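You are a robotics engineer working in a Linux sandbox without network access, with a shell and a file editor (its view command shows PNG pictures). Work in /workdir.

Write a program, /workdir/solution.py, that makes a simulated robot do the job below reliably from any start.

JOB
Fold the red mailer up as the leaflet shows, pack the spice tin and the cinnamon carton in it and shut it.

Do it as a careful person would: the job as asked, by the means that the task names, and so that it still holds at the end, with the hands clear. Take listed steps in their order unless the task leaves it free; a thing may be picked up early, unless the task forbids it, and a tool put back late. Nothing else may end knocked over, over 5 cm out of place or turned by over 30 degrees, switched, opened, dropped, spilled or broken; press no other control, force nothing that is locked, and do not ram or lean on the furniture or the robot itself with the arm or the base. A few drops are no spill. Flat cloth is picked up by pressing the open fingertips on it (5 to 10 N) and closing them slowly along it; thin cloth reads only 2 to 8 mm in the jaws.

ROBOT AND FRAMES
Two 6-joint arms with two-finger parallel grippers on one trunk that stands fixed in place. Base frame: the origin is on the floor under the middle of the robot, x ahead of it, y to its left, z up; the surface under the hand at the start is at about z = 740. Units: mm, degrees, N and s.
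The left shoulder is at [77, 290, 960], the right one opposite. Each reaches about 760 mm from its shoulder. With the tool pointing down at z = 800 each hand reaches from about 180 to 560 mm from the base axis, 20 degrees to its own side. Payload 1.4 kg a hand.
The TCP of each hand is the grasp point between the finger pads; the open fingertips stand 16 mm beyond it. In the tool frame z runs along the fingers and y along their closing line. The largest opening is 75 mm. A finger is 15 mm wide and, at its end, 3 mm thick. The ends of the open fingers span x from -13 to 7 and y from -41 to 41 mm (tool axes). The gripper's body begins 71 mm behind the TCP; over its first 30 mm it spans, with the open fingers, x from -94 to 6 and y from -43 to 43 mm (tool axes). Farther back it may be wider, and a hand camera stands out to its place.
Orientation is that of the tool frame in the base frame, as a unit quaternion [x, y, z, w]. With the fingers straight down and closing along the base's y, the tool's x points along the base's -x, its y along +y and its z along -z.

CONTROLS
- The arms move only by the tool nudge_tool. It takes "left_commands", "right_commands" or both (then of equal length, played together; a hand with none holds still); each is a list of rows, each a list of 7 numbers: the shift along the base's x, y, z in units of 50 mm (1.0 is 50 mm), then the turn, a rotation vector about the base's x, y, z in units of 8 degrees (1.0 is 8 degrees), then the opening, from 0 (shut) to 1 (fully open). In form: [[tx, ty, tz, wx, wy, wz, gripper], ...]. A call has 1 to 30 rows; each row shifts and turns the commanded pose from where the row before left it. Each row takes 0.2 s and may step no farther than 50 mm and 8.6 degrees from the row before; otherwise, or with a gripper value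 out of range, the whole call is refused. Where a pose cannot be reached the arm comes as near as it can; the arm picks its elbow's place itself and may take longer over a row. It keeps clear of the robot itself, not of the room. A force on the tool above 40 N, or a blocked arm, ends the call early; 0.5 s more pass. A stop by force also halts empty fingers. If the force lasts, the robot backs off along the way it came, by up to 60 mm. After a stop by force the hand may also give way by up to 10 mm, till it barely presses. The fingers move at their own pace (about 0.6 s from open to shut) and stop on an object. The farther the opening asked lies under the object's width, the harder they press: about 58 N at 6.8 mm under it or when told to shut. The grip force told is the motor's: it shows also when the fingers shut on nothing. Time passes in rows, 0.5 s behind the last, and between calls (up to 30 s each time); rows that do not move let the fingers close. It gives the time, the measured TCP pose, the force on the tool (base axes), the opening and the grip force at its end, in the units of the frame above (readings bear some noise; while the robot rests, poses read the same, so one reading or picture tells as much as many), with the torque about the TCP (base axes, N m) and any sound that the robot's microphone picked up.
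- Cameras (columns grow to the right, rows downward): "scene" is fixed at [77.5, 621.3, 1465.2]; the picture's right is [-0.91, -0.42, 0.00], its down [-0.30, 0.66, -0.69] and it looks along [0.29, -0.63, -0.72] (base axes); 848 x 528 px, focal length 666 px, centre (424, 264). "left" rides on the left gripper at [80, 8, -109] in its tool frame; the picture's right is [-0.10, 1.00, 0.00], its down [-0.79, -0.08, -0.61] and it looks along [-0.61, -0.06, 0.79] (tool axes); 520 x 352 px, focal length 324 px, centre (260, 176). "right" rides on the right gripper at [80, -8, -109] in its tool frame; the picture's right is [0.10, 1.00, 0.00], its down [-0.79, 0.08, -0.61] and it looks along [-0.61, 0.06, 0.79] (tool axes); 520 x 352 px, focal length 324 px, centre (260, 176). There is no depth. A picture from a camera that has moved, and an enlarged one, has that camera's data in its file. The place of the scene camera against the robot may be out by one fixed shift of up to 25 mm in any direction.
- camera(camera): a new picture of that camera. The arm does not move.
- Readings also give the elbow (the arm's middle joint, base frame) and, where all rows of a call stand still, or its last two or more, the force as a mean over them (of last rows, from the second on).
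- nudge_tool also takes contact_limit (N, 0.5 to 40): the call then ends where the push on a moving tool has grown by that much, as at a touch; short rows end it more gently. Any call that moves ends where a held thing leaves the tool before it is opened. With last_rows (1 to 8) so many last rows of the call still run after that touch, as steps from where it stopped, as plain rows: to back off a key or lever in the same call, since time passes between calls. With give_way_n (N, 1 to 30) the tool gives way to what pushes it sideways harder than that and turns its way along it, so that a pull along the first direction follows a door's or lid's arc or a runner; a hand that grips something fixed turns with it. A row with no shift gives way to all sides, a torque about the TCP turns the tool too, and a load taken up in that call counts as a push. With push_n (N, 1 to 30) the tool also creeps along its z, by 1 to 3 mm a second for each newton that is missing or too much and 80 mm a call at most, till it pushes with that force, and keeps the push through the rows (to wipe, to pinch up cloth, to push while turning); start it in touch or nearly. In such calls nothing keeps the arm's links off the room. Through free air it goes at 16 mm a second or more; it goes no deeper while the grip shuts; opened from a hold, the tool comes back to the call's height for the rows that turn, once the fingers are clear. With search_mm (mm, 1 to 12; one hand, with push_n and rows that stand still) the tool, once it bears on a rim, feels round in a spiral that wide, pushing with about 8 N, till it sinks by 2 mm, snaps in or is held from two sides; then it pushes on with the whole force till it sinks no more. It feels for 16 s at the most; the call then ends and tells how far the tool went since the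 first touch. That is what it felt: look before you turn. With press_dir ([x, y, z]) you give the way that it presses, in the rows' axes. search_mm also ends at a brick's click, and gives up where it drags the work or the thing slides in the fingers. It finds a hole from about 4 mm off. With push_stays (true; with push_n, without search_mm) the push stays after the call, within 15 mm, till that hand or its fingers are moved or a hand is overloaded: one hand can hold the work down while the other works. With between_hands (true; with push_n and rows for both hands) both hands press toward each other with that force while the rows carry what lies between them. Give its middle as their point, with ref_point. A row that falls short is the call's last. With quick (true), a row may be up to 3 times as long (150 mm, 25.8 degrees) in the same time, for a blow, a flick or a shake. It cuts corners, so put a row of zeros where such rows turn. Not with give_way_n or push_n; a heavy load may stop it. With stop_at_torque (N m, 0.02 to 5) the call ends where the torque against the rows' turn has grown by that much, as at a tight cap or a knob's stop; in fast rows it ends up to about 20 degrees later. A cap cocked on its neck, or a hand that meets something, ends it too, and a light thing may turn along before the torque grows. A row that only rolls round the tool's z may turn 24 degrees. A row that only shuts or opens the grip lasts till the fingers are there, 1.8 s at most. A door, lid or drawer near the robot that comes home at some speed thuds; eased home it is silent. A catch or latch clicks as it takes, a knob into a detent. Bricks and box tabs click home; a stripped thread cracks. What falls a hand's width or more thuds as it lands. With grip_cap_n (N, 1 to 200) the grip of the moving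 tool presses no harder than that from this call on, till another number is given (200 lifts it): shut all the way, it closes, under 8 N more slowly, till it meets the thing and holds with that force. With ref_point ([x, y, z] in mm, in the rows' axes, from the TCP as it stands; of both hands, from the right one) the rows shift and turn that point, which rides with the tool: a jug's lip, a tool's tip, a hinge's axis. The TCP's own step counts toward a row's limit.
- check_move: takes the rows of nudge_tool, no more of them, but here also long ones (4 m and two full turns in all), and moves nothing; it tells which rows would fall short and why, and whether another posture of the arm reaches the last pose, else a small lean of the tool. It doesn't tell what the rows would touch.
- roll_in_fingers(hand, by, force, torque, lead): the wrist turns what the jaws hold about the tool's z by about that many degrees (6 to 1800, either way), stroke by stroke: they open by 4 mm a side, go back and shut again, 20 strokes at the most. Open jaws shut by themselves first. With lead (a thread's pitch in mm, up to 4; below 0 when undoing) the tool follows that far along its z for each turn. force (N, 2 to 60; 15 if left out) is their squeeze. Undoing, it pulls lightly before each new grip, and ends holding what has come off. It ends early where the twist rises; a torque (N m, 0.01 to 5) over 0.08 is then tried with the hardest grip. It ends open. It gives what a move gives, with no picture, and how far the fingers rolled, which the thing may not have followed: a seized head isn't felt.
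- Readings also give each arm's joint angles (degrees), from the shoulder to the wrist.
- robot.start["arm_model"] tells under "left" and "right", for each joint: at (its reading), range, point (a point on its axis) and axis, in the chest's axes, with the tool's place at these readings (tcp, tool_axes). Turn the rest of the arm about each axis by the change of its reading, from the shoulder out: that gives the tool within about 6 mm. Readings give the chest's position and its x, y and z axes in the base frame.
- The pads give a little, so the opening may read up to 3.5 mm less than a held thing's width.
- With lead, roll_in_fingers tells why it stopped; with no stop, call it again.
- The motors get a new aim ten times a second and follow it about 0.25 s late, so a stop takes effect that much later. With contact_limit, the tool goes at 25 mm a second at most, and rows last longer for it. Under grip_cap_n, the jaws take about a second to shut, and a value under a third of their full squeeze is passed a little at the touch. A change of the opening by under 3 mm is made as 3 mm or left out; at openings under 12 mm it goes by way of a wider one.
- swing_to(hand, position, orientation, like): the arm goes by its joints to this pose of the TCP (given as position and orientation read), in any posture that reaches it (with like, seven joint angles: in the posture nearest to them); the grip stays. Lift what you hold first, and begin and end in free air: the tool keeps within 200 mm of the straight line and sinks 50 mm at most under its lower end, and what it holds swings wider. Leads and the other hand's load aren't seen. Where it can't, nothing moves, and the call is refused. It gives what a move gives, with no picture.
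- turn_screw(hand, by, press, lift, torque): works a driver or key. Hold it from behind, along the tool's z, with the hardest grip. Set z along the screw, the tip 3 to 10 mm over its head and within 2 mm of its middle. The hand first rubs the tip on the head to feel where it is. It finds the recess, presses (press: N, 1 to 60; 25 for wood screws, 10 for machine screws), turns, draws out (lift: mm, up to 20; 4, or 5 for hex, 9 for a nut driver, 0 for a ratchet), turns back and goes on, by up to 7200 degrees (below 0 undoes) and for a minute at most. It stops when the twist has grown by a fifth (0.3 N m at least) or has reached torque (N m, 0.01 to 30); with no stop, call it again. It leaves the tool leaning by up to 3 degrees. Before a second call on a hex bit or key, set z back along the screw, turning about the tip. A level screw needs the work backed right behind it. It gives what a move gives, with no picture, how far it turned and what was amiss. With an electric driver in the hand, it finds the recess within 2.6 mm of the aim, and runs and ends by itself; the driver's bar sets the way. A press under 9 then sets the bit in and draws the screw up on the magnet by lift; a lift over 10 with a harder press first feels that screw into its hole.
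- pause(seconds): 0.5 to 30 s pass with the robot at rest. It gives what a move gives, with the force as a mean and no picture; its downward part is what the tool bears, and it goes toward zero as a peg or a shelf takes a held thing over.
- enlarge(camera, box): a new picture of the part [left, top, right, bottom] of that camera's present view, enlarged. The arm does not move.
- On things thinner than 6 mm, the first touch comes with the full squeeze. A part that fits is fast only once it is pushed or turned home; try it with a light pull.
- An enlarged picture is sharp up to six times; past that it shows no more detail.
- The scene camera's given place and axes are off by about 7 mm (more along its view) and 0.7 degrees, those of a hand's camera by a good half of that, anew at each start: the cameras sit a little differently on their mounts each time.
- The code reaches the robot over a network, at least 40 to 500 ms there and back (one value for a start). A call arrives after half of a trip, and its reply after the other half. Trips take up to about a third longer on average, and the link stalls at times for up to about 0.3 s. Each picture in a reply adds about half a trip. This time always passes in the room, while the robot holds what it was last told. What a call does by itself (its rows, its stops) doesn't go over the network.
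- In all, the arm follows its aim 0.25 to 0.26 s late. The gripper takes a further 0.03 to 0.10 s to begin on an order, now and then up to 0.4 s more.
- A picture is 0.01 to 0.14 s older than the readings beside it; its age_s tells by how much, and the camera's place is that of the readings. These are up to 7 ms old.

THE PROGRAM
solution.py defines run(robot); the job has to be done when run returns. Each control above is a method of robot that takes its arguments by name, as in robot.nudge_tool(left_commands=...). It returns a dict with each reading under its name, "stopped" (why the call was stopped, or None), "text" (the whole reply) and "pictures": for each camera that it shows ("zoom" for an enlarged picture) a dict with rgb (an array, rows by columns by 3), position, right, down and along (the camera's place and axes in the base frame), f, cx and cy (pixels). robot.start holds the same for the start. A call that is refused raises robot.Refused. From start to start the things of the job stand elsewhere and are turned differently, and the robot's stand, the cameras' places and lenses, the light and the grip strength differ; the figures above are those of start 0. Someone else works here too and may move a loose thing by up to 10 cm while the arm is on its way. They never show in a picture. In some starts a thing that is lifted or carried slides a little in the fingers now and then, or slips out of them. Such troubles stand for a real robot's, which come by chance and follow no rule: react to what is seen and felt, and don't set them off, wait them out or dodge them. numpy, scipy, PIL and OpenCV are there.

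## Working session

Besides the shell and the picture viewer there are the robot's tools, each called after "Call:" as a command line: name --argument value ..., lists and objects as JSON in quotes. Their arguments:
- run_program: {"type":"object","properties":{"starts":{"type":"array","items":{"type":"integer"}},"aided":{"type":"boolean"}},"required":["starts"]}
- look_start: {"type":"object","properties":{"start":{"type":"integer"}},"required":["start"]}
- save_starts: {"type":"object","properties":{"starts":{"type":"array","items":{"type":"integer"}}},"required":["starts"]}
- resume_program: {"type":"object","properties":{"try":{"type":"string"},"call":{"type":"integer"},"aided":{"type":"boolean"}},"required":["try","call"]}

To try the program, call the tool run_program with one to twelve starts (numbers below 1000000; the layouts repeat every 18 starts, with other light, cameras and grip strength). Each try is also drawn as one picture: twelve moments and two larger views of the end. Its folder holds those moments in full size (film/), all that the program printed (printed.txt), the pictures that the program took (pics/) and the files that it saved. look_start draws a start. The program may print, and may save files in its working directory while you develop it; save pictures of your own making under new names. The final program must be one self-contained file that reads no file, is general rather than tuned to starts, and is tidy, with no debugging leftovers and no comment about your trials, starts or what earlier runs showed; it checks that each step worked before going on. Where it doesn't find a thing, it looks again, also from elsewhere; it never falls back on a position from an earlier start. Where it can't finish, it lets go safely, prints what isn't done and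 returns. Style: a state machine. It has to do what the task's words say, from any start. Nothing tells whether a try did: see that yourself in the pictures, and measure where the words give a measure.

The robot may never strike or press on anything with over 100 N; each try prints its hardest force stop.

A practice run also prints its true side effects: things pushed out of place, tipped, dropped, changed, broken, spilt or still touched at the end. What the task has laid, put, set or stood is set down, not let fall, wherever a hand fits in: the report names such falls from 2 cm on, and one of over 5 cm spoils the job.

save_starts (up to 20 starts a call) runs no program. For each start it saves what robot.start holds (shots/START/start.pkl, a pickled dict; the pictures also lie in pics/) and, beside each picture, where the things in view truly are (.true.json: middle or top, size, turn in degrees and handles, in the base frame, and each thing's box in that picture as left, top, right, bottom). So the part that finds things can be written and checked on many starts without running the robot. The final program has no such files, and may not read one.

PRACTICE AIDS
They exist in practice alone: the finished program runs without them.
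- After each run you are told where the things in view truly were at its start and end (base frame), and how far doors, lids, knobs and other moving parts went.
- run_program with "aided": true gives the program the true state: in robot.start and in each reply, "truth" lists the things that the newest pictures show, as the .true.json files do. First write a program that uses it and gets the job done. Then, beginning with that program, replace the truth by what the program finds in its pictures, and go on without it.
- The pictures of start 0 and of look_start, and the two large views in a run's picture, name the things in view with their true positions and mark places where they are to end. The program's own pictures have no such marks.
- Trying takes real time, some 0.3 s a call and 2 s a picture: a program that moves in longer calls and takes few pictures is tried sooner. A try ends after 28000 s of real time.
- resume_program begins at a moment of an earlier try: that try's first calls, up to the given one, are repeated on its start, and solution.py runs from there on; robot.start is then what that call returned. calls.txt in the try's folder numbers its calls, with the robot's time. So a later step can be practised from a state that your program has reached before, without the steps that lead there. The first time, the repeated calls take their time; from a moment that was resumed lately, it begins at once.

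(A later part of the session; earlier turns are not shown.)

```bash
cd /workdir && wc -l src/*.py && grep -n "def \|^class " src/e_job.py
```

```text
  178 src/a_geometry.py
  297 src/b_vision.py
   66 src/b_wares.py
  185 src/c_motion.py
  476 src/d_hands.py
  729 src/e_job.py
 1931 total
33:class Job(Hands):
36:    def __init__(self, robot):
43:    def bench(self):
49:    def survey(self):
58:    def blank_place(self):
67:    def sweep(self):
75:    def parking(self, ware, hand, place, lean, sweep):
79:        def ease(spot):
90:    def clear_way(self):
105:    def hover(self):
108:    def drag(self, goal):
127:    def lay_blank(self):
136:    def prise_wing(self):
141:    def raise_back(self):
146:        def scoop(angle, v, z=0):
160:    def centre(self):
168:    def behind_lid(self, angle, v=58, radius=None, lean=54):
175:    def swing_lid(self, pinning, last):
185:    def leave_lid(self, way_out, back):
192:    def bend_back(self):
199:    def crease_back(self):
212:    def lean_back(self):
227:    def scoop_front(self, hand, holder):
234:        def behind(angle, radius):
246:    def raise_front(self):
266:    def fold_ears(self, hand):
276:            def behind(angle, radius=43, gap=4):
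301:    def right_ears(self):
304:    def left_ears(self):
307:    def prop_back(self, hand, newtons):
309:        def behind(u, v=85):
318:    def lift_flap(self, hand):
334:    def catch_flap(self, hand):
340:    def roll_wall(self, hand, curl):
344:        def jaws(*where):
366:    def seat_wall(self, hand):
371:    def wall_stands(self, hand):
385:    def lock_wall(self, hand):
404:    def left_wall(self):
407:    def right_wall(self):
416:    def square_up(self):
426:    def extent(self, ware, place):
431:    def put_in(self, hand, ware, place):
439:        def holding(u, z, v=4):
460:    def slide(self, hand, start, shift, newtons):
462:        def tip(u, v, z):
470:    def pack(self, ware, front, back):
489:    def pack_tin(self):
492:    def pack_carton(self):
495:    def pack_tight(self):
500:    def turning_over(self):
503:    def fold_tuck(self):
508:        def jaws(tip, opening, forward=0):
512:        def given():
539:    def fold_wing(self, hand):
543:        def jaws(u, v, opening):
569:    def right_wing(self):
572:    def left_wing(self):
575:    def lower_lid(self):
579:        def cradle(lid, gap=1, back=0):
593:    def bear_on_lid(self, hand, radius):
595:        def at(lid):
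603:    def straddle(self, lid, tuck):
612:    def tuck_in(self):
621:        def given():
624:        def follow(lid, tuck, extra):
629:        def lid_under_finger():
661:    def press_lid(self):
673:    def clear_hands(self):
682:    def recover(self):
704:    def step(self):
717:    def work(self):
728:def run(robot):
```

```bash
cd /workdir && cat src/e_job.py | sed -n 1,420p
```

```text
# ---------------------------------------------------------------- the job

STEPS = {
    "survey": "find the mailer",
    "clear_way": "clear the way to the bench",
    "lay_blank": "lay the blank within reach",
    "prise_wing": "prise the blank off the table",
    "raise_back": "raise the back wall",
    "centre": "bring the mailer to the bench",
    "bend_back": "bend the back wall upright",
    "crease_back": "crease the back wall",
    "lean_back": "ease the lid back",
    "raise_front": "raise the front wall",
    "right_ears": "fold the right ears in",
    "left_ears": "fold the left ears in",
    "left_wall": "lock the left wall",
    "right_wall": "lock the right wall",
    "pack_tin": "pack the spice tin",
    "pack_carton": "pack the cinnamon carton",
    "pack_tight": "leave a gap for the tuck flap",
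    "fold_tuck": "fold the tuck flap",
    "right_wing": "fold the lid's right wing",
    "left_wing": "fold the lid's left wing",
    "lower_lid": "lower the lid",
    "tuck_in": "tuck the flap in",
    "press_lid": "press the lid shut",
}
MOST_VISITS, MOST_SNAGS = 12, 24


class Job(Hands):
    """The state machine. A state does one of the STEPS and checks it; it gives the next state where that is out of turn."""

    def __init__(self, robot):
        super().__init__(robot)
        self.state, self.visits, self.slides, self.snags = "survey", Counter(), Counter(), 0
        self.worker, self.near_edge, self.far_edge = "left", None, None
        self.creased = self.snagged = False

    @property
    def bench(self):
        """Where the mailer is first drawn to, far enough out for its flat front wall to lie on the table."""
        return vec(np.clip(self.near_edge + 130, 400, 415), 0, 0)

    # ------------------------------------------------------------ making room

    def survey(self):
        for view in self.overview():
            self.belief.sight_fingertips(view)
        self.belief.expect_place((380, 0, 0), 40, 10)
        self.find_mailer()
        self.calibrate()
        xs = np.hstack([solid[0, :, 0] for solid in folded_slabs(self.belief.box, {})])
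        self.near_edge, self.far_edge = xs.min(), xs.max()

    def blank_place(self):
        """Where the flat blank is to lie: moved no more than it has to be, and hardly beyond the edges of where it lay."""
        place = self.belief.place
        if handiness(place) > 0:
            return place
        options = [vec(x, place[1] + shift, place[2] * share) for x in np.arange(self.far_edge - 280, self.near_edge + 34, -15)
                   for shift in (0, -30, 30, -60, 60) for share in (1, 0.75, 0.5, 0.25, 0)]
        return easiest(sorted(options, key=lambda option: np.linalg.norm((option - place) * (1, 1.6, 2))), handiness, 7)

    def sweep(self):
        """The ground that the blank and the fingers pass over on the way to the bench: rectangles by pose, middle and half size."""
        blank_place, body, flaps = self.blank_place(), ((-6, 0), (118, 150)), ((0, 0), (60, 233))
        lid, fingers = ((185, 0), (40, 123)), ((0, 0), (60, 258))
        stages = ((np.linspace(self.belief.place, blank_place, 4), (body, flaps, lid)),
                  (np.linspace(blank_place, self.bench, 5), (body, flaps)), ((self.bench, BENCH), (body, fingers)))
        return [(laid(stop), *part) for stops, parts in stages for stop in stops for part in parts]

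    def parking(self, ware, hand, place, lean, sweep):
        """The nearest free place on the table where this hand can set a pack down and take it up again."""
        others = [seen for name, seen in self.last_seen.items() if name != ware.name]

        def ease(spot):
            u, v = apply(inv(self.belief.box), ware.solid(spot)[0])[:, :2].T
            free = min(ware.clearance(spot, sweep) - 35, abs(v).min() - 205, *[np.hypot(*(spot - other)[:2]) - 120 for other in others])
            return min(free, room(hand, laid(spot) @ grasp(lean)), room(hand, laid(spot, 45) @ grasp(lean))) if free > 0 else free

        spots = [vec(x, SIGN[hand] * y, heading)
                 for x in np.arange(max(self.near_edge + 60, 260), max(place[0], 520) + 1, 20)
                 for y in np.arange(max(abs(place[1]), 400), 240, -20)
                 for heading in (place[2], place[2] - 30, place[2] + 30, place[2] - 60, place[2] + 60)]
        return easiest(sorted(spots, key=lambda spot: np.linalg.norm(spot - place)), ease)

    def clear_way(self):
        """Moves the tin and the carton aside where they lie in the way of the folding."""
        sweep = self.sweep()
        for ware in WARES:
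            place, hand = self.find(ware)
            if ware.clearance(place, sweep) < 25:
                place, hand = self.fetch(ware)
                place, lean, _ = self.grip_for(hand, place)
                spot = self.parking(ware, hand, place, lean, sweep)
                self.take(hand, ware, laid(place) @ grasp(lean))
                self.carry(self.rig.path(hand).to(laid(spot, 16) @ grasp(lean), step=20))
                self.set_down(laid(spot) @ grasp(lean), 20)
                require(ware.clearance(self.find(ware)[0], sweep) > 10, f"the {ware.name} is still in the way")
            self.rig.run(self.stand_by(hand))

    def hover(self):
        self.rig.run(*[self.swing(hand, self.at(hand, tip_at((-10, 130, 150), self.unturned(hand) @ edge_hand(15)))) for hand in HANDS])

    def drag(self, goal):
        """Both hands press on small flat panels, far apart, and drag the mailer. It trails, so they go a little farther."""
        rig, spots, paths = self.rig, {}, []
        for hand in HANDS:
            points = [(190, 112), (0, 131)] if SIGN[hand] * self.belief.place[2] > 0 and self.angle("back") < 5 else [(0, 131)]
            options = [standing(*point, self.unturned(hand) @ edge_hand(14, forward)) for point in points for forward in (0, 15, -12)]
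            spots[hand] = easiest(options, lambda T: self.room(hand, T, raised(T, 70)))
        self.hover()
        rig.run(*[self.press(hand, spots[hand], 11) for hand in HANDS])
        for hand in HANDS:
            touch = raised(rig.row[hand][0], -rig.lag(hand)[2])
            shift = apply(laid(goal) @ inv(self.belief.box) @ touch, TIP) - apply(touch, TIP)
            paths.append(rig.path(hand).to(touch, push=down(7.5)))
            for share in np.linspace(0, 1, 22):
                paths[-1].to(pose(share * (shift + 14 * unit(shift))) @ touch, push=down(7.5) + 3.5 * unit(shift))
        rig.run(*[path.stay(0.6) for path in paths])
        rig.run(*[self.rise(hand, 90) for hand in HANDS])
        self.belief.expect_place(goal, 30, 10)

    def lay_blank(self):
        if handiness(self.belief.place) > 0 or self.visits["lay_blank"] > 4:
            return None
        self.drag(self.blank_place())
        self.find_mailer()
        return "lay_blank"

    # ------------------------------------------------------------ the back wall

    def prise_wing(self):
        self.worker, tip_back, _ = wing_reach(self.belief.place)
        self.hover()
        self.prise(self.worker, self.worker + " wing", vec(190, 143.3, 0), Y, -X, tip_back, 40)

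    def raise_back(self):
        """The lower open finger slides under the raised wing and swings the lid and the back wall up."""
        rig, hand, holder = self.rig, self.worker, OTHER[self.worker]
        fan = next((f for f in (0, 10, 20, 30, 40) if self.room(hand, tip_at((195, 100, 32), flat_hand(54, 0, f))) > 12), 48)

        def scoop(angle, v, z=0):
            rotation = rot(Y, -0.35 * angle) @ flat_hand(54, 0, fan * (1 - angle / 130))
            return tip_at((HALF_DEPTH + 133 * cos(angle), v, z + 133 * sin(angle)), rotation, finger(rotation, -Z))

        rig.run(self.go(hand, scoop(0, 156, 70), scoop(0, 156, 15), grip=OPEN),
                self.press(holder, standing(-25, 55, self.unturned(holder) @ edge_hand(28)), 14))
        rig.run(self.go(hand, scoop(0, 154, 3), step=5).to(self.at(hand, scoop(0, 130, 3)), self.at(hand, scoop(0, 102, 6)), step=8))
        rig.run(self.go(hand, scoop(8, 96), scoop(18, 90), scoop(30, 85), step=12))
        rig.run(self.go(hand, *[scoop(angle, 85) for angle in (45, 60, 72, 84, 94)], step=30).stay(1.5))
        rig.run(self.go(hand, *[scoop(angle, 85) for angle in (76, 56, 36)], scoop(36, 170)))
        rig.run(self.rise(holder, 60), self.go(hand, tip_at((90, 190, 150), flat_hand(40, 20))))
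        self.look_over(shift=12, back=(45, 0, 72), lid=(5, -8, 32), **{hand + " wing": (20, 0, 60)})
        return None if self.angle("back") > 28 else "lay_blank"

    def centre(self):
        """Draws the mailer to where both hands can work on it."""
        if self.is_at(self.bench, 14, 4) or (self.visits["centre"] > 2 and self.is_at(self.bench, 24, 7)):
            return "raise_front" if self.creased else None
        self.drag(self.bench)
        self.look_over(shift=30, back=(self.angle("back"), 24, 92))
        return "centre"

    def behind_lid(self, angle, v=58, radius=None, lean=54):
        """The pose with a fingertip behind the lid, or the back wall, that stands at this angle."""
        radius = radius or np.interp(angle, (30, 70, 100, 135), (110, 125, 125, 90))
        swing = np.interp(angle, (self.angle("back") - 18, 135), (15, 0))
        options = [tip_at((HALF_DEPTH + radius * cos(angle), v, radius * sin(angle)), flat_hand(lean, swing + more)) for more in range(0, 21, 4)]
        return self.at(self.worker, easiest(options, lambda T: self.room(self.worker, T), 8))

    def swing_lid(self, pinning, last):
        """While the other hand plays the path that pins the blank, a fingertip swings the lid and the back wall to this angle."""
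        rig, hand, first = self.rig, self.worker, self.angle("back") - 18
        rig.run(self.go(hand, tip_at((50, 190, 140), flat_hand(30, 15)), grip=SHUT).to(self.behind_lid(first, 175)), pinning)
        path = rig.path(hand)
        for angle in np.linspace(first, last, 7):
            newtons = np.interp(angle, (20, 60, 135), (1, 3.5, 6))
            path.to(self.behind_lid(angle), step=24, push=self.towards(hand, newtons * upright_by(angle) - 1.5 * Y))
        self.braced(path)

    def leave_lid(self, way_out, back):
        hand = self.worker
        self.braced(self.rig.path(hand).to(*way_out, step=20))
        self.rig.run(self.rise(OTHER[hand], 60), self.go(hand, tip_at((60, 210, 130), flat_hand(40, 15))))
        self.look_over(shift=12, back=(back, 0, 100), lid=(5, -32, 32), **{hand + " wing": (25, 0, 60)},
                       **{side + " back ear": (-8, -40, 8) for side in HANDS})

    def bend_back(self):
        if self.angle("back") < 52:
            self.swing_lid(self.press(OTHER[self.worker], standing(-6, 72, edge_hand(22, 34)), 18), 114)
            self.rig.wait(3)
            self.leave_lid([self.behind_lid(angle, v) for angle, v in ((90, 58), (68, 58), (46, 58), (46, 185))], 60)
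        return None if self.angle("back") > 45 else "centre"

    def crease_back(self):
        """Presses the back wall far over the floor: the side walls only roll over its ears once it stays upright by itself."""
        if not self.is_at(self.bench, 25, 8):
            return "centre"
        rig, hand, behind = self.rig, self.worker, self.behind_lid
        self.swing_lid(self.press(OTHER[hand], standing(-8, 188, edge_hand(38)), 22, grip=OPEN), 135)
        self.braced(rig.path(hand).to(behind(133, 72, 52, 56), step=10, push=down(5)).stay(0.4)
                    .to(behind(150, 72, 56, 56), push=self.towards(hand, 24 * vec(-0.15, 0, -1))))
        rig.wait(8)
        self.braced(rig.path(hand).to(behind(140, 72, 53, 56), push=down(6)))
        self.leave_lid([behind(angle, 78, 50, 62) for angle in (115, 92, 66)] + [behind(62, 185, 56, 62)], 85)
        return None if self.angle("back") > np.interp(self.visits["crease_back"], (3, 6), (86, 78)) else "crease_back"

    def lean_back(self):
        """Straightens the raised wing and eases the lid back, both out of the way of the work on the walls."""
        rig, hand, holder = self.rig, self.worker, OTHER[self.worker]
        self.take_wing(hand, self.press(holder, standing(-20, 188, edge_hand(38)), 14, grip=OPEN))
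        leant = tip_at((122, 108, 118), edge_hand(55, 8))
        rig.run(self.go(hand, self.wing_hold(95, -10), step=15).stay(0.6).stay(0.6, grip=OPEN).to(self.at(hand, leant), step=20)
                .stay(0.4).to(self.at(hand, pose(-30 * X) @ leant), step=20))
        self.leave_wing(hand, pose(-30 * X) @ leant)
        rig.run(self.rise(holder, 60))
        self.look_over(back=(72, 56, 100), **{hand + " wing": (0, -24, 40)})
        self.creased = True
        return None if self.angle(hand + " wing") < 14 or self.visits["lean_back"] > 2 else "lean_back"

    # ------------------------------------------------------------ the front wall, the ears and the side walls

    def scoop_front(self, hand, holder):
        """One open finger slides under the prised front wall and swings it up, while the other hand pins the floor."""
        self.rig.run(self.press(holder, standing(-15, 58, edge_hand(40)), 22))
        self.prise(hand, "front", vec(-124, 60, 0), -X, Y, 20, 28)
        rotation = easiest([edge_hand(25, forward) for forward in (42, 36, 30)],
                           lambda R: self.room(hand, tip_at((-134, 58, 5), R, finger(R, -X))))

        def behind(angle, radius):
            return tip_at((-HALF_DEPTH - radius * cos(angle), 58, radius * sin(angle)), rotation, finger(rotation, -X))

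        path = self.go(hand, raised(behind(4, 74), 50), raised(behind(4, 74), 10)).to(self.at(hand, behind(4, 72)), step=5)
        path.to(self.at(hand, behind(5, 56)), step=8)
        for angle in (18, 35, 52, 70, 84, 96):
            path.to(self.at(hand, behind(angle, np.interp(angle, (18, 60), (53, 48)))), step=6,
                    push=self.towards(hand, min(4 + angle / 9, 9) * vec(sin(angle), 0, cos(angle))))
        self.braced(path.stay(1.6))
        self.braced(self.go(hand, behind(70, 50), behind(45, 52), front_hold(70, 28), grip=66, step=12))
        self.rig.run(self.rise(holder, 90))

    def raise_front(self):
        rig, hand, other = self.rig, "left", "right"
        if self.angle("front") < 40:
            if not self.is_at(self.bench, 28, 9):
                return "centre"
            self.scoop_front(hand, other)
            self.belief.expect_angle("front", 70, 5)
        else:
            rig.run(self.go(hand, self.lookout(hand), raised(front_hold(self.angle("front")), 70), grip=66))
        rig.run(self.go(hand, front_hold(self.angle("front")), push=down(4)).stay(1.0, grip=SHUT))
        require(self.has_card(hand), "the front wall is not in the jaws")
        rig.run(self.go(hand, front_hold(92), front_hold(104), push=down(5)),
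                self.go(other, backed(raised(front_hold(86), 70), 60), self.lookout(other)))
        rig.wait(3)
        self.belief.expect_place(BENCH, 8, 3)
        self.belief.expect_angle("front", 86, 0.5)
        rig.run(self.go(hand, front_hold(86), push=down(3), step=10).to(self.at(hand, front_hold(86)), push=down(18)))
        self.holder = hand
        self.inspect([other], 8, back=(72, 20, 96))

    def fold_ears(self, hand):
        """A fingertip bends both ears of one side well past square."""
        rig = self.rig
        self.hold_front(OTHER[hand])
        if self.angle("back") < 52:
            self.prop_back(hand, 3)
        for wall, end in (("front", -1), ("back", 1)):
            if self.angle(f"{hand} {wall} ear") > 58:
                continue

            def behind(angle, radius=43, gap=4):
                sway = np.interp(angle, (20, 60, 100, 130), (4, 1, 2, 10)) if wall == "back" else 0
                height = np.interp(angle, (10, 60, 110), (17, 26, 30)) if wall == "back" else 31
                swing = np.interp(angle, (10, 120), (10, 42) if wall == "back" else (0, 18))
                hinge, radius = vec(end * HALF_DEPTH + sway, 95, height), radius - 5 * (angle > 110)
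                return tip_at(hinge + radius * vec(-end * sin(angle), cos(angle), 0) + gap * vec(end * cos(angle), sin(angle), 0),
                              flat_hand(57, swing))

            start = behind(0, 40, 36 if wall == "front" else 50)
            path = self.go(hand, pose((0, 60, 30)) @ start, grip=SHUT).to(self.at(hand, start), step=30)
            for angle in (10, 35, 60, 80, 100, 122, 145):
                path.to(self.at(hand, behind(angle)), step=14, push=self.towards(hand, -3 * vec(end * cos(angle), sin(angle), 0)))
            rig.run(path)
            rig.wait(SETTING_TIME)
            blocked = np.linalg.norm(rig.lag(hand)) > 18
            rig.run(self.go(hand, behind(115), behind(85), behind(65, 44, 20), tip_at((end * 10, 185, 50), flat_hand(57, 10))))
            require(not blocked, f"the {hand} {wall} ear does not give")
        front_ear, back_ear = hand + " front ear", hand + " back ear"
        self.belief.expect_angle(front_ear, 88, 5)
        rig.run(self.go(hand, WALL_VIEW, grip=OPEN))
        self.inspect([hand], back=(66, 20, 96), **{back_ear: (88, -24, 100)})
        rig.run(self.go(hand, self.lookout(hand), grip=SHUT))
        self.inspect([hand], back=(self.angle("back"), 20, 96), **{front_ear: (88, 0, 100)})
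        return None if min(self.angle(front_ear), self.angle(back_ear)) > 58 or self.visits[self.state] > 3 else self.state

    def right_ears(self):
        return self.fold_ears("right")

    def left_ears(self):
        return self.fold_ears("left")

    def prop_back(self, hand, newtons):
        """Pushes the back wall upright."""
        def behind(u, v=85):
            return self.at(hand, tip_at((u, v, 35), flat_hand(67, 2)))

        rig, start = self.rig, np.interp(self.angle("back"), (24, 36, 56), (185, 140, 104))
        rig.run(rig.path(hand).to(raised(behind(60, 205), 50), behind(start, 170), behind(start), grip=SHUT))
        rig.run(rig.path(hand).to(behind(62), step=12, push=self.towards(hand, -newtons * X)).stay(2)
                .to(behind(95), behind(90, 185), raised(behind(30, 205), 40), self.at(hand, self.lookout(hand))))
        self.inspect([hand], back=(84, 20, 96))

    def lift_flap(self, hand):
        """The other hand tips the mailer, so that a finger gets under the flat side flap and can swing it up."""
        rig, holder = self.rig, OTHER[hand]
        held, before, sideways = rig.row[holder][0], rig.lag(holder), self.belief.box[:3, 1]
        tilted = about(self.at(holder, pose((0, HALF_WIDTH, 0)))[:3, 3], SIGN[hand] * self.belief.box[:3, 0], 10) @ held
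        rig.run(rig.path(holder).to(held, push=down(3)).to(tilted, turn=3, push=down(3)),
                self.go(hand, astride(246, 110, 45), astride(246, 30, 45), grip=SHUT).to(self.at(hand, astride(244, 12, 45)), step=10))
        rig.run(self.go(hand, astride(203, 12, 48), step=12))
        rig.run(rig.path(holder).to(held, turn=3, push=down(3)).to(held, push=down(18)))
        self.belief.expect_place(self.belief.place + sideways * (sideways @ (before - rig.lag(holder))), 3, 1)
        path = rig.path(hand)
        for angle, opening in ((15, 0), (30, 0), (45, 0), (62, 58), (78, 58), (92, 58)):
            path.to(self.at(hand, astride(HALF_WIDTH + 105 * cos(angle), 105 * sin(angle), 50, opening)), step=12, grip=opening,
                    push=self.towards(hand, 2.5 * vec(0, -sin(angle), cos(angle))))
        rig.run(path)

    def catch_flap(self, hand):
        """Takes a side flap that stands curled between the open jaws and pushes its outer wall upright."""
        path = self.go(hand, astride(175, 150, 55, OPEN), astride(170, 94, 55, OPEN), grip=OPEN)
        path.to(self.at(hand, astride(95, 94, 55, OPEN)), step=15)
        self.rig.run(path.to(self.at(hand, astride(60, 101, 55, OPEN)), step=8, push=self.towards(hand, -3 * Y)))

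    def roll_wall(self, hand, curl):
        """One finger rolls the flap over the ears while the other keeps the outer wall upright, and levers its tabs home."""
        rig = self.rig

        def jaws(*where):
            return self.at(hand, astride(*where))

        path = rig.path(hand)
        for roll, lean, opening, newtons in ((22, 56, 58, 4), (45, 56, 59, 5), (68, 46, 59, 5), (90, 32, 57, 4), (106, 25, 53, 4),
                                             (122, 17, 46, 4), (137, 9, 38, 3), (152, 2, 29, 2), (163, 2, 20, 0), (172, 5, 13, 0)):
            v, z = vec(95, 66) + 44 * vec(-sin(roll), cos(roll)) + 4 * vec(cos(roll), sin(roll))
            if curl < 60 or roll > 60:
                push = -newtons * (roll > curl - 15) * vec(0, cos(min(roll, 90)), sin(min(roll, 90)))
                path.to(jaws(v, z, lean, opening), step=6, turn=4, grip=opening, push=self.towards(hand, push))
            if roll in (45, 90, 122, 152):
                rig.run(path)
                path = rig.path(hand)
        rig.run(path.to(jaws(90, 25, 7, 9), turn=3, grip=SHUT).stay(1.2))
        if rig.width(hand) > 13:
            rig.run(rig.path(hand).to(jaws(90, 27, 13, 9), turn=3).stay(0.8))
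        rig.run(rig.path(hand).to(jaws(91, 26, 0, 9), turn=3, push=down(12)), grip_cap_n=32)
        for lean in (-7, -14, -20):
            rig.run(rig.path(hand).to(jaws(91, 26, lean, 9 - 0.4 * lean), turn=3, push=down(12)).stay(0.4))
        rig.run(rig.path(hand).to(jaws(91, 28, -20, 17), grip=36).stay(0.6).to(jaws(79, 30, 0, 36), turn=4)
                .to(jaws(78, 110, 0, 36), step=30), grip_cap_n=200)

    def seat_wall(self, hand):
        """Presses on the top of a side wall, to push its tabs right into their slots."""
        self.rig.run(self.press(hand, tip_at((8, 94, HEIGHT + CARD), edge_hand(-1, 14)), 20).stay(0.6))
        self.rig.run(self.rise(hand, 60))

    def wall_stands(self, hand):
        """Looks along a side wall, which springs outward unless its tabs hold it."""
        creases = [f"{hand} {name}" for name in ("outer", "top", "inner")]
        self.rig.run(self.go(hand, WALL_VIEW, grip=OPEN))
        view = self.rig.look(hand)
        for crease in 2 * creases:
            self.belief.scan_angle([view], crease, np.arange(0, 93, 4.0))
        if self.angle(hand + " outer") < 72:
            self.measure([view], 8, {})
            return False
        for crease in creases + [hand + " front ear", hand + " back ear"]:
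            self.belief.expect_angle(crease, 90, 0.3)
        return True

    def lock_wall(self, hand):
        self.hold_front(OTHER[hand])
        clicks, tries = self.rig.clicks, self.visits[self.state]
        if hand == "left" or tries > 1:
            self.prop_back(hand, 6)
        if tries == 1 or not self.wall_stands(hand):
            curl = self.angle(hand + " top") + self.angle(hand + " inner")
            if curl < 60:
                self.lift_flap(hand)
            else:
                self.catch_flap(hand)
            self.roll_wall(hand, curl)
            for crease in ("outer", "top", "inner"):
                self.belief.expect_angle(f"{hand} {crease}", 90 if self.rig.clicks > clicks else 50, 5)
            if not self.wall_stands(hand):
                return self.state
        self.seat_wall(hand)
        return None if self.rig.clicks > clicks or tries > 3 else self.state

    def left_wall(self):
        return self.lock_wall("left")

    def right_wall(self):
        if self.lock_wall("right"):
            return "right_wall"
        self.release_front()
        self.belief.expect_angle("front", 90, 1)
        self.belief.expect_angle("back", 89, 1)
        self.look_over()
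        return None

    def square_up(self):
        """Draws the open box back to the bench by its front wall, where it has been pushed away."""
        if not self.is_at(BENCH, 24, 6):
            self.take_lookouts()
            self.hold_front(nearer_hand(self.belief.place), 90)
```

```bash
cd /workdir && cat src/e_job.py | sed -n 420,730p
```

```text
            self.hold_front(nearer_hand(self.belief.place), 90)
            self.release_front()
            self.look_over(shift=12)

    # ------------------------------------------------------------ packing

    def extent(self, ware, place):
        """The least and the greatest u and v that a pack takes up in the mailer."""
        corners = apply(inv(self.belief.box), ware.solid(place)[0])[:, :2]
        return corners.min(0), corners.max(0)

    def put_in(self, hand, ware, place):
        """Takes a pack, from the table or from a wrong place in the mailer, and sets it down on the floor.

        The tin goes to the middle. The carton goes behind it, and is let go before the front finger wedges the tin forward.
        """
        rig, other = self.rig, OTHER[hand]
        depth, gap = (3, 0) if ware is TIN else (42, 10)

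        def holding(u, z, v=4):
            return self.at(hand, pose((u, v, z), rot(Y, -clear_of_lid(u)) @ rot(Z, -90)) @ grasp(lean))

        rig.run(self.swing(other, self.at(other, self.lookout(other)), grip=OPEN))
        self.inspect([other], 8)
        rig.run(self.go(other, pose(120 * Y) @ self.lookout(other)))
        if self.is_inside(place):
            lean, (u, _, heading) = 14, self.in_mailer(place)
            flat = laid((*place[:2], self.belief.place[2] + heading - 180 * (hand == "left")), CARD + 2) @ grasp(lean)
            rig.run(rig.path(hand).to(holding(0, 105, 30), grip=ware.width + 14))
            self.take(hand, ware, about(flat[:3, 3], self.belief.box[:3, 1], -clear_of_lid(u)) @ flat, ware.width + 14)
        else:
            place, lean, _ = self.grip_for(hand, place)
            self.take(hand, ware, laid(place) @ grasp(lean))
            self.carry(self.swing(hand, holding(-20, 24, 250), step=25))
            self.carry(rig.path(hand).to(holding(-10, 92, 190), holding(0, 92), step=30))
        self.carry(rig.path(hand).to(holding(0.8 * depth, 50), holding(depth, 22 + gap), step=10))
        self.set_down(holding(depth, CARD + gap + max(rig.lag(hand)[2], 0) + ware.width / 2 * sin(clear_of_lid(depth))), 5)
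        self.set_in.add(ware.name)
        rig.run(rig.path(hand).to(holding(0, 110, 30), self.at(hand, self.lookout(hand))))

    def slide(self, hand, start, shift, newtons):
        """Shut fingertips come down at a point in the mailer and move level from there, pressing down with this force."""
        def tip(u, v, z):
            return self.at(hand, tip_at((u, SIGN[hand] * v, z), edge_hand(14, clear_of_lid(u))))

        rig, end = self.rig, start + (*shift, 0)
        rig.run(rig.path(hand).to(tip(0, SIGN[hand] * 30, 120), tip(*start[:2], 45), grip=SHUT).to(tip(*start), step=8, push=down(newtons))
                .to(tip(*end), step=4, push=down(newtons) + self.belief.box[:3, :2] @ unit(shift) * (0.5 + 0.7 * newtons)).stay(0.4))
        rig.run(rig.path(hand).to(tip(*end[:2], 45), step=12).to(tip(0, SIGN[hand] * 30, 120), self.at(hand, self.lookout(hand))))

    def pack(self, ware, front, back):
        """Sets a pack in, then moves it until it lies between front and back and leaves room for the lid's wings."""
        self.square_up()
        place, hand = self.fetch(ware)
        (least, most), (u, v, heading) = self.extent(ware, place), self.in_mailer(place)
        graspable = u > -8 and abs(heading - 90) < 35
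        if not self.is_inside(place) or (graspable and ware.name not in self.set_in):
            self.put_in(hand, ware, place)
            return self.state
        shift = np.maximum((front, -74) - least, 0) - np.maximum(most - (back, 74), 0)
        if (abs(shift) < (3.5, 6)).all() or self.slides[self.state] > 3:
            return None
        self.slides[self.state] += 1
        if shift[0] < 0 and abs(shift[1]) < 6 and most[0] < 36:
            self.slide(hand, vec(most[0] + 13, v, 12), (shift[0] - 13, 0), 0)
        else:
            self.slide(hand, vec(u, v, CARD + Ware.THICK), shift + 3 * unit(shift), 4)
        return self.state

    def pack_tin(self):
        return self.pack(TIN, -62, 2)

    def pack_carton(self):
        return self.pack(CARTON, 2, 62)

    def pack_tight(self):
        return self.pack(TIN, -43, 30)

    # ------------------------------------------------------------ the lid

    def turning_over(self):
        return tip_at((10, 225, 165), flat_hand(25))

    def fold_tuck(self):
        """One hand pinches the upright lid while a fingertip of the other bends the tuck flap over."""
        rig, hand, holder = self.rig, "right", "left"
        hold, crease = tip_at((HALF_DEPTH, 58, 132), overhand(60)), vec(HALF_DEPTH, 25, HEIGHT + LID + CARD / 2)

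        def jaws(tip, opening, forward=0):
            rotation = edge_hand(55, forward)
            return tip_at(tip, rotation, finger(rotation, -X, opening))

        def given():
            return rig.tool(holder) @ inv(self.at(holder, hold))

        self.square_up()
        self.look_at_lid(lid=(0, -20, 20))
        rig.run(self.go(holder, self.turning_over(), backed(hold, 105), grip=50), self.go(hand, jaws(crease + (35, 130, 46), 0), grip=SHUT))
        rig.run(self.go(holder, hold, step=25).stay(1.0, grip=SHUT))
        require(self.has_card(holder), "the lid is not in the jaws")
        rig.run(self.go(hand, jaws(crease + (35, 0, 46), 0), jaws(crease + (12, 0, 46), 0, 5), step=20))
        angle, newtons = 0, 5
        for _ in range(18):
            goal = min(angle + 20, 102)
            tip = crease + np.interp(goal, (20, 70), (45, 37)) * upright_by(goal) + 3 * upright_by(goal - 90)
            opening = max(HALF_DEPTH + 8 - tip[0], 0)
            T = self.at(hand, jaws(tip, opening, np.interp(goal, (20, 70), (5, -12))))
            self.braced(rig.path(hand).to(given() @ T, step=8, grip=opening, push=self.towards(hand, newtons * upright_by(goal + 90))))
            u, _, z = apply(inv(given() @ self.belief.box) @ rig.tool(hand), finger(T[:3, :3], -X, rig.width(hand))) - crease
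            angle, before = (np.degrees(np.arctan2(-u, z)) + 90) % 360 - 86, angle
            newtons = np.clip(newtons + (14 - (angle - before)) / 8, 3, 11)
            if angle > 92 or not 20 < np.hypot(u, z) < 62:
                break
        free = jaws(crease + (-30, 0, 60), opening, -5)
        self.braced(rig.path(hand).to(given() @ self.at(hand, free), step=12).to(self.at(hand, backed(free, 110))))
        rig.run(rig.path(holder).stay(0.6, grip=50).to(*[self.at(holder, T) for T in (backed(hold, 105), self.turning_over())]))
        self.look_at_lid(tuck=(50, 0, 100), lid=(0, -20, 20))
        return None if self.angle("tuck") > 30 else "fold_tuck"

    def fold_wing(self, hand):
        """One finger carries the wing round to the lid's front while the other stays behind the lid."""
        rig = self.rig

        def jaws(u, v, opening):
            rotation = overhand(55)
            return tip_at((u, v, 116), rotation, finger(rotation, -X, opening))

        self.square_up()
        self.take_lookouts()
        self.hold_front(OTHER[hand], 90)
        self.inspect([hand], 5, lid=(0, -12, 12))
        start = jaws(HALF_DEPTH + 30, 125, 0)
        path = self.go(hand, self.turning_over(), backed(start, 70), start, grip=SHUT)
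        for angle in (0, 25, 50, 75, 100, 125, 145, 160):
            radius = np.interp(angle, (25, 60, 100, 140), (38, 35, 35, 42))
            u, v = vec(HALF_DEPTH, 87) + radius * vec(-sin(angle), cos(angle)) + 4 * vec(cos(angle), sin(angle))
            u, opening = (u, HALF_DEPTH + np.interp(angle, (0, 50, 100, 145), (8, 18, 18, 8)) - u) if angle < 160 else (48, 14)
            path.to(self.at(hand, jaws(u, v, opening)), step=10, grip=opening,
                    push=self.towards(hand, -4 * sin(min(angle * 2, 90)) * (angle < 140) * vec(cos(angle), sin(angle), 0)))
            if angle in (25, 75, 125, 160):
                rig.run(path, grip_cap_n=25)
                path = rig.path(hand)
        rig.wait(SETTING_TIME)
        free = jaws(HALF_DEPTH + 6 - OPEN, 50, OPEN)
        rig.run(self.go(hand, free, grip=OPEN, step=9).to(*[self.at(hand, T) for T in (backed(free, 120), self.turning_over())]), grip_cap_n=200)
        self.release_front()
        self.look_at_lid(lid=(0, -20, 20), **{hand + " wing": (96, 0, 120)})
        return None if self.angle(hand + " wing") > 80 else hand + "_wing"

    def right_wing(self):
        return self.fold_wing("right")

    def left_wing(self):
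        return self.fold_wing("left")

    def lower_lid(self):
        """The fold between lid and tuck flap goes deep into the open jaws, which bear down on it and bend the lid over."""
        rig, hand, first = self.rig, "left", self.angle("lid")

        def cradle(lid, gap=1, back=0):
            rotation = edge_hand(35, lid)
            return tip_at(on_lid(lid, LID + CARD / 2, 55, CARD / 2 + gap), rotation, finger(rotation, X) * Y + (6, 0, back - 71))

        if first < 10:
            self.square_up()
        rig.run(self.go(hand, raised(cradle(first, 11, 125), 10), cradle(first, 11, 125), grip=OPEN))
        rig.run(self.go(hand, cradle(first, 11, 20), step=15).to(self.at(hand, cradle(first, 3)), step=8, push=down(3)))
        for lid, newtons in ((first, 12), (12, 12), (24, 10), (36, 7), (48, 5)):
            rig.run(self.go(hand, cradle(max(lid, first)), step=8, turn=4, push=down(newtons)))
        rig.run(self.go(hand, cradle(44), push=down(2)).to(self.at(hand, cradle(26, 6, 5)), turn=4).to(self.at(hand, cradle(26, 8, 125)), step=25))
        self.look_at_lid(lid=(22, -8, 64), tuck=(54, 28, 100))
        return None if self.angle("lid") > 10 else "lower_lid"

    def bear_on_lid(self, hand, radius):
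        """Presses the lid right down, this far from its hinge, and holds it there while its crease sets."""
        def at(lid):
            return self.at(hand, lid_press(lid, radius))

        rig = self.rig
        rig.run(rig.path(hand).to(at(86), step=2.5, push=down(5)).to(at(90), step=0.8, push=down(12)))
        rig.wait(SETTING_TIME)
        rig.run(rig.path(hand).to(at(84), at(76), step=3).to(raised(at(70), 60)))

    def straddle(self, lid, tuck):
        """The pose that has one fingertip on the lid and one on the tuck flap, both as far from the fold, and its opening."""
        radius = np.interp(tuck, (85, 115), (39, 33))
        opening = 2 * radius * cos(tuck / 2) + CARD * sin(tuck / 2)
        tip = on_lid(lid, LID, -8, 0) + radius * upright_by(lid + tuck) + CARD / 2 * upright_by(lid + tuck - 90)
        rotations = [edge_hand(35, np.clip(lid + tuck / 2 - 95, least, 42)) for least in (-15, -8, -1, 6)]
        poses = [tip_at(tip, rotation, finger(rotation, -X, opening) + 4 * X) for rotation in rotations]
        return easiest(poses, lambda T: self.room("left", raised(T, 50)), 5), min(opening, OPEN)

    def tuck_in(self):
        """The jaws straddle the fold and squeeze the tuck flap inward, then bring the lid down; a finger backs the box."""
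        rig, hand, holder = self.rig, "left", "right"
        backing = [tip_at(point, flat_hand(67)) for point in ((60, 205, 102), (95, 150, 42), (80, 2, 42))]
        rig.run(self.go(holder, self.lookout(holder), *backing, grip=SHUT).to(self.at(holder, pose(-18 * X) @ backing[-1]), step=5),
                self.go(hand, LID_VIEW, grip=OPEN))
        self.inspect([hand], 12, lid=(self.angle("lid"), -8, 64), tuck=(self.angle("tuck"), 28, 100))
        first, rest, backstop = self.angle("lid"), self.angle("tuck"), rig.tool(holder)[:3, 3]

        def given():
            return pose((rig.tool(holder)[:3, 3] - backstop) * X)

        def follow(lid, tuck, extra):
            T, opening = self.straddle(lid, tuck)
            inward = -min((tuck - rest) / 9, 6.5) * self.towards(hand, upright_by(lid + 5))
            self.braced(rig.path(hand).to(given() @ self.at(hand, T), step=6, turn=4, grip=opening, push=inward + extra))

        def lid_under_finger():
            tool = inv(given() @ self.belief.box) @ rig.tool(hand)
            u, _, z = apply(tool, finger(tool[:3, :3], X, rig.width(hand)) + 4 * X) - on_lid(0, 0, 0)
            return np.degrees(np.arctan2(-u, z))

        start, opening = self.straddle(first, rest)
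        rig.run(self.go(hand, raised(start, 50), grip=min(opening + 12, OPEN)).to(self.at(hand, raised(start, 8)), step=12))
        extra, newtons = np.zeros(3), 1
        for stage in np.maximum([(0, 0), (32, 62), (38, 72), (40, 84), (41, 96), (42, 107), (44, 117)], (first, rest)):
            extra = 0.6 * extra
            for _ in range(4):
                follow(*stage, extra)
                if np.linalg.norm(rig.lag(hand)) < 3.5:
                    break
                extra = np.clip(extra + 0.2 * rig.lag(hand), -4, 4)
        for lid in np.maximum((52, 60, 68), first):
            for _ in range(5):
                follow(lid, 117, extra + down(newtons))
                short = lid - lid_under_finger()
                newtons = np.clip(newtons + short / 3, 0, 11)
                if short < 3:
                    break
        self.belief.expect_place(self.belief.place + given()[:3, 3], 5, 2)
        path = rig.path(hand)
        for lid, forward, opening in ((71, 24, 46), (74, 14, 60), (77, 2, OPEN)):
            path.to(self.at(hand, lid_press(lid, 82, forward, opening)), step=5, turn=4, grip=opening, push=down(5))
        self.braced(path)
        self.bear_on_lid(hand, 82)
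        rig.run(self.go(holder, *backing[::-1]))
        self.look_at_lid(lid=(88, 20, 92), tuck=(90, 48, 120))
        return None if self.angle("lid") > 62 else "tuck_in"

    def press_lid(self):
        """Presses the lid down again for as long as it does not stay shut."""
        hand, first = "left", self.angle("lid")
        if first >= 85.5:
            return None
        self.rig.run(self.go(hand, *[raised(lid_press(min(first, 84), 64), height) for height in (50, 8)], grip=OPEN))
        self.bear_on_lid(hand, 64)
        self.look_at_lid(lid=(90, 20, 92))
        return "press_lid" if self.angle("lid") > 62 else "tuck_in"

    # ------------------------------------------------------------ the machine

    def clear_hands(self):
        try:
            self.put_back()
        except Snag as snag:
            print("Could not put the pack back:", snag)
        for hand in sorted(HANDS, key=lambda side: side == self.holder):
            self.let_go(hand)
        self.holder = self.load = None

    def recover(self):
        """Takes the hands away and measures anew where the mailer is and how far its loose panels are folded."""
        done = list(STEPS).index
        stage, loose = done(self.state), {}
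        if done("prise_wing") <= stage <= done("lean_back"):
            loose.update({"back": (0, 100), "lid": (-32, 32), self.worker + " wing": (-24, 60)})
        if done("raise_front") <= stage <= done("left_wall"):
            loose.update({"front": (0, 96), "back": (12, 96)})
        if self.state in ("left_wall", "right_wall"):
            loose.update({self.state.replace("_wall", " " + name): (0, 92) for name in ("outer", "top", "inner")})
        if done("fold_tuck") <= stage:
            loose.update({"lid": (-20, 92), "tuck": (0, 120)})
        self.clear_hands()
        self.find_mailer(**{crease: (self.angle(crease), *span) for crease, span in loose.items()})
        if self.angle("back") < 28 and not self.creased:
            return "clear_way" if stage else "survey"
        if self.is_at(BENCH, 80, 25):
            self.look_over()
        if self.state == "tuck_in" and self.angle("lid") > 62:
            return "press_lid"
        return "centre" if self.state == "raise_back" else self.state

    def step(self):
        """Runs the present state, or first recovers from a snag in it, and gives the next; None when the job is done."""
        later = iter(list(STEPS)[list(STEPS).index(self.state) + 1:])
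        try:
            self.visits[self.state] += not self.snagged
            following = self.recover() if self.snagged else getattr(self, self.state)() or next(later, None)
            self.snagged = False
            return following
        except (Snag, self.rig.robot.Refused) as snag:
            print(f"Could not {STEPS[self.state]}: {snag}")
            self.snagged, self.snags = True, self.snags + 1
            return self.state

    def work(self):
        try:
            while self.state:
                require(self.visits[self.state] < MOST_VISITS and self.snags < MOST_SNAGS, f"too many tries to {STEPS[self.state]}")
                self.state = self.step()
            print("The mailer is folded, packed and shut.")
        except (Snag, self.rig.robot.Refused) as snag:
            self.clear_hands()
            print(f"Stopped: {snag}. Not done:", ", ".join(list(STEPS.values())[list(STEPS).index(self.state):]))


def run(robot):
    Job(robot).work()
```

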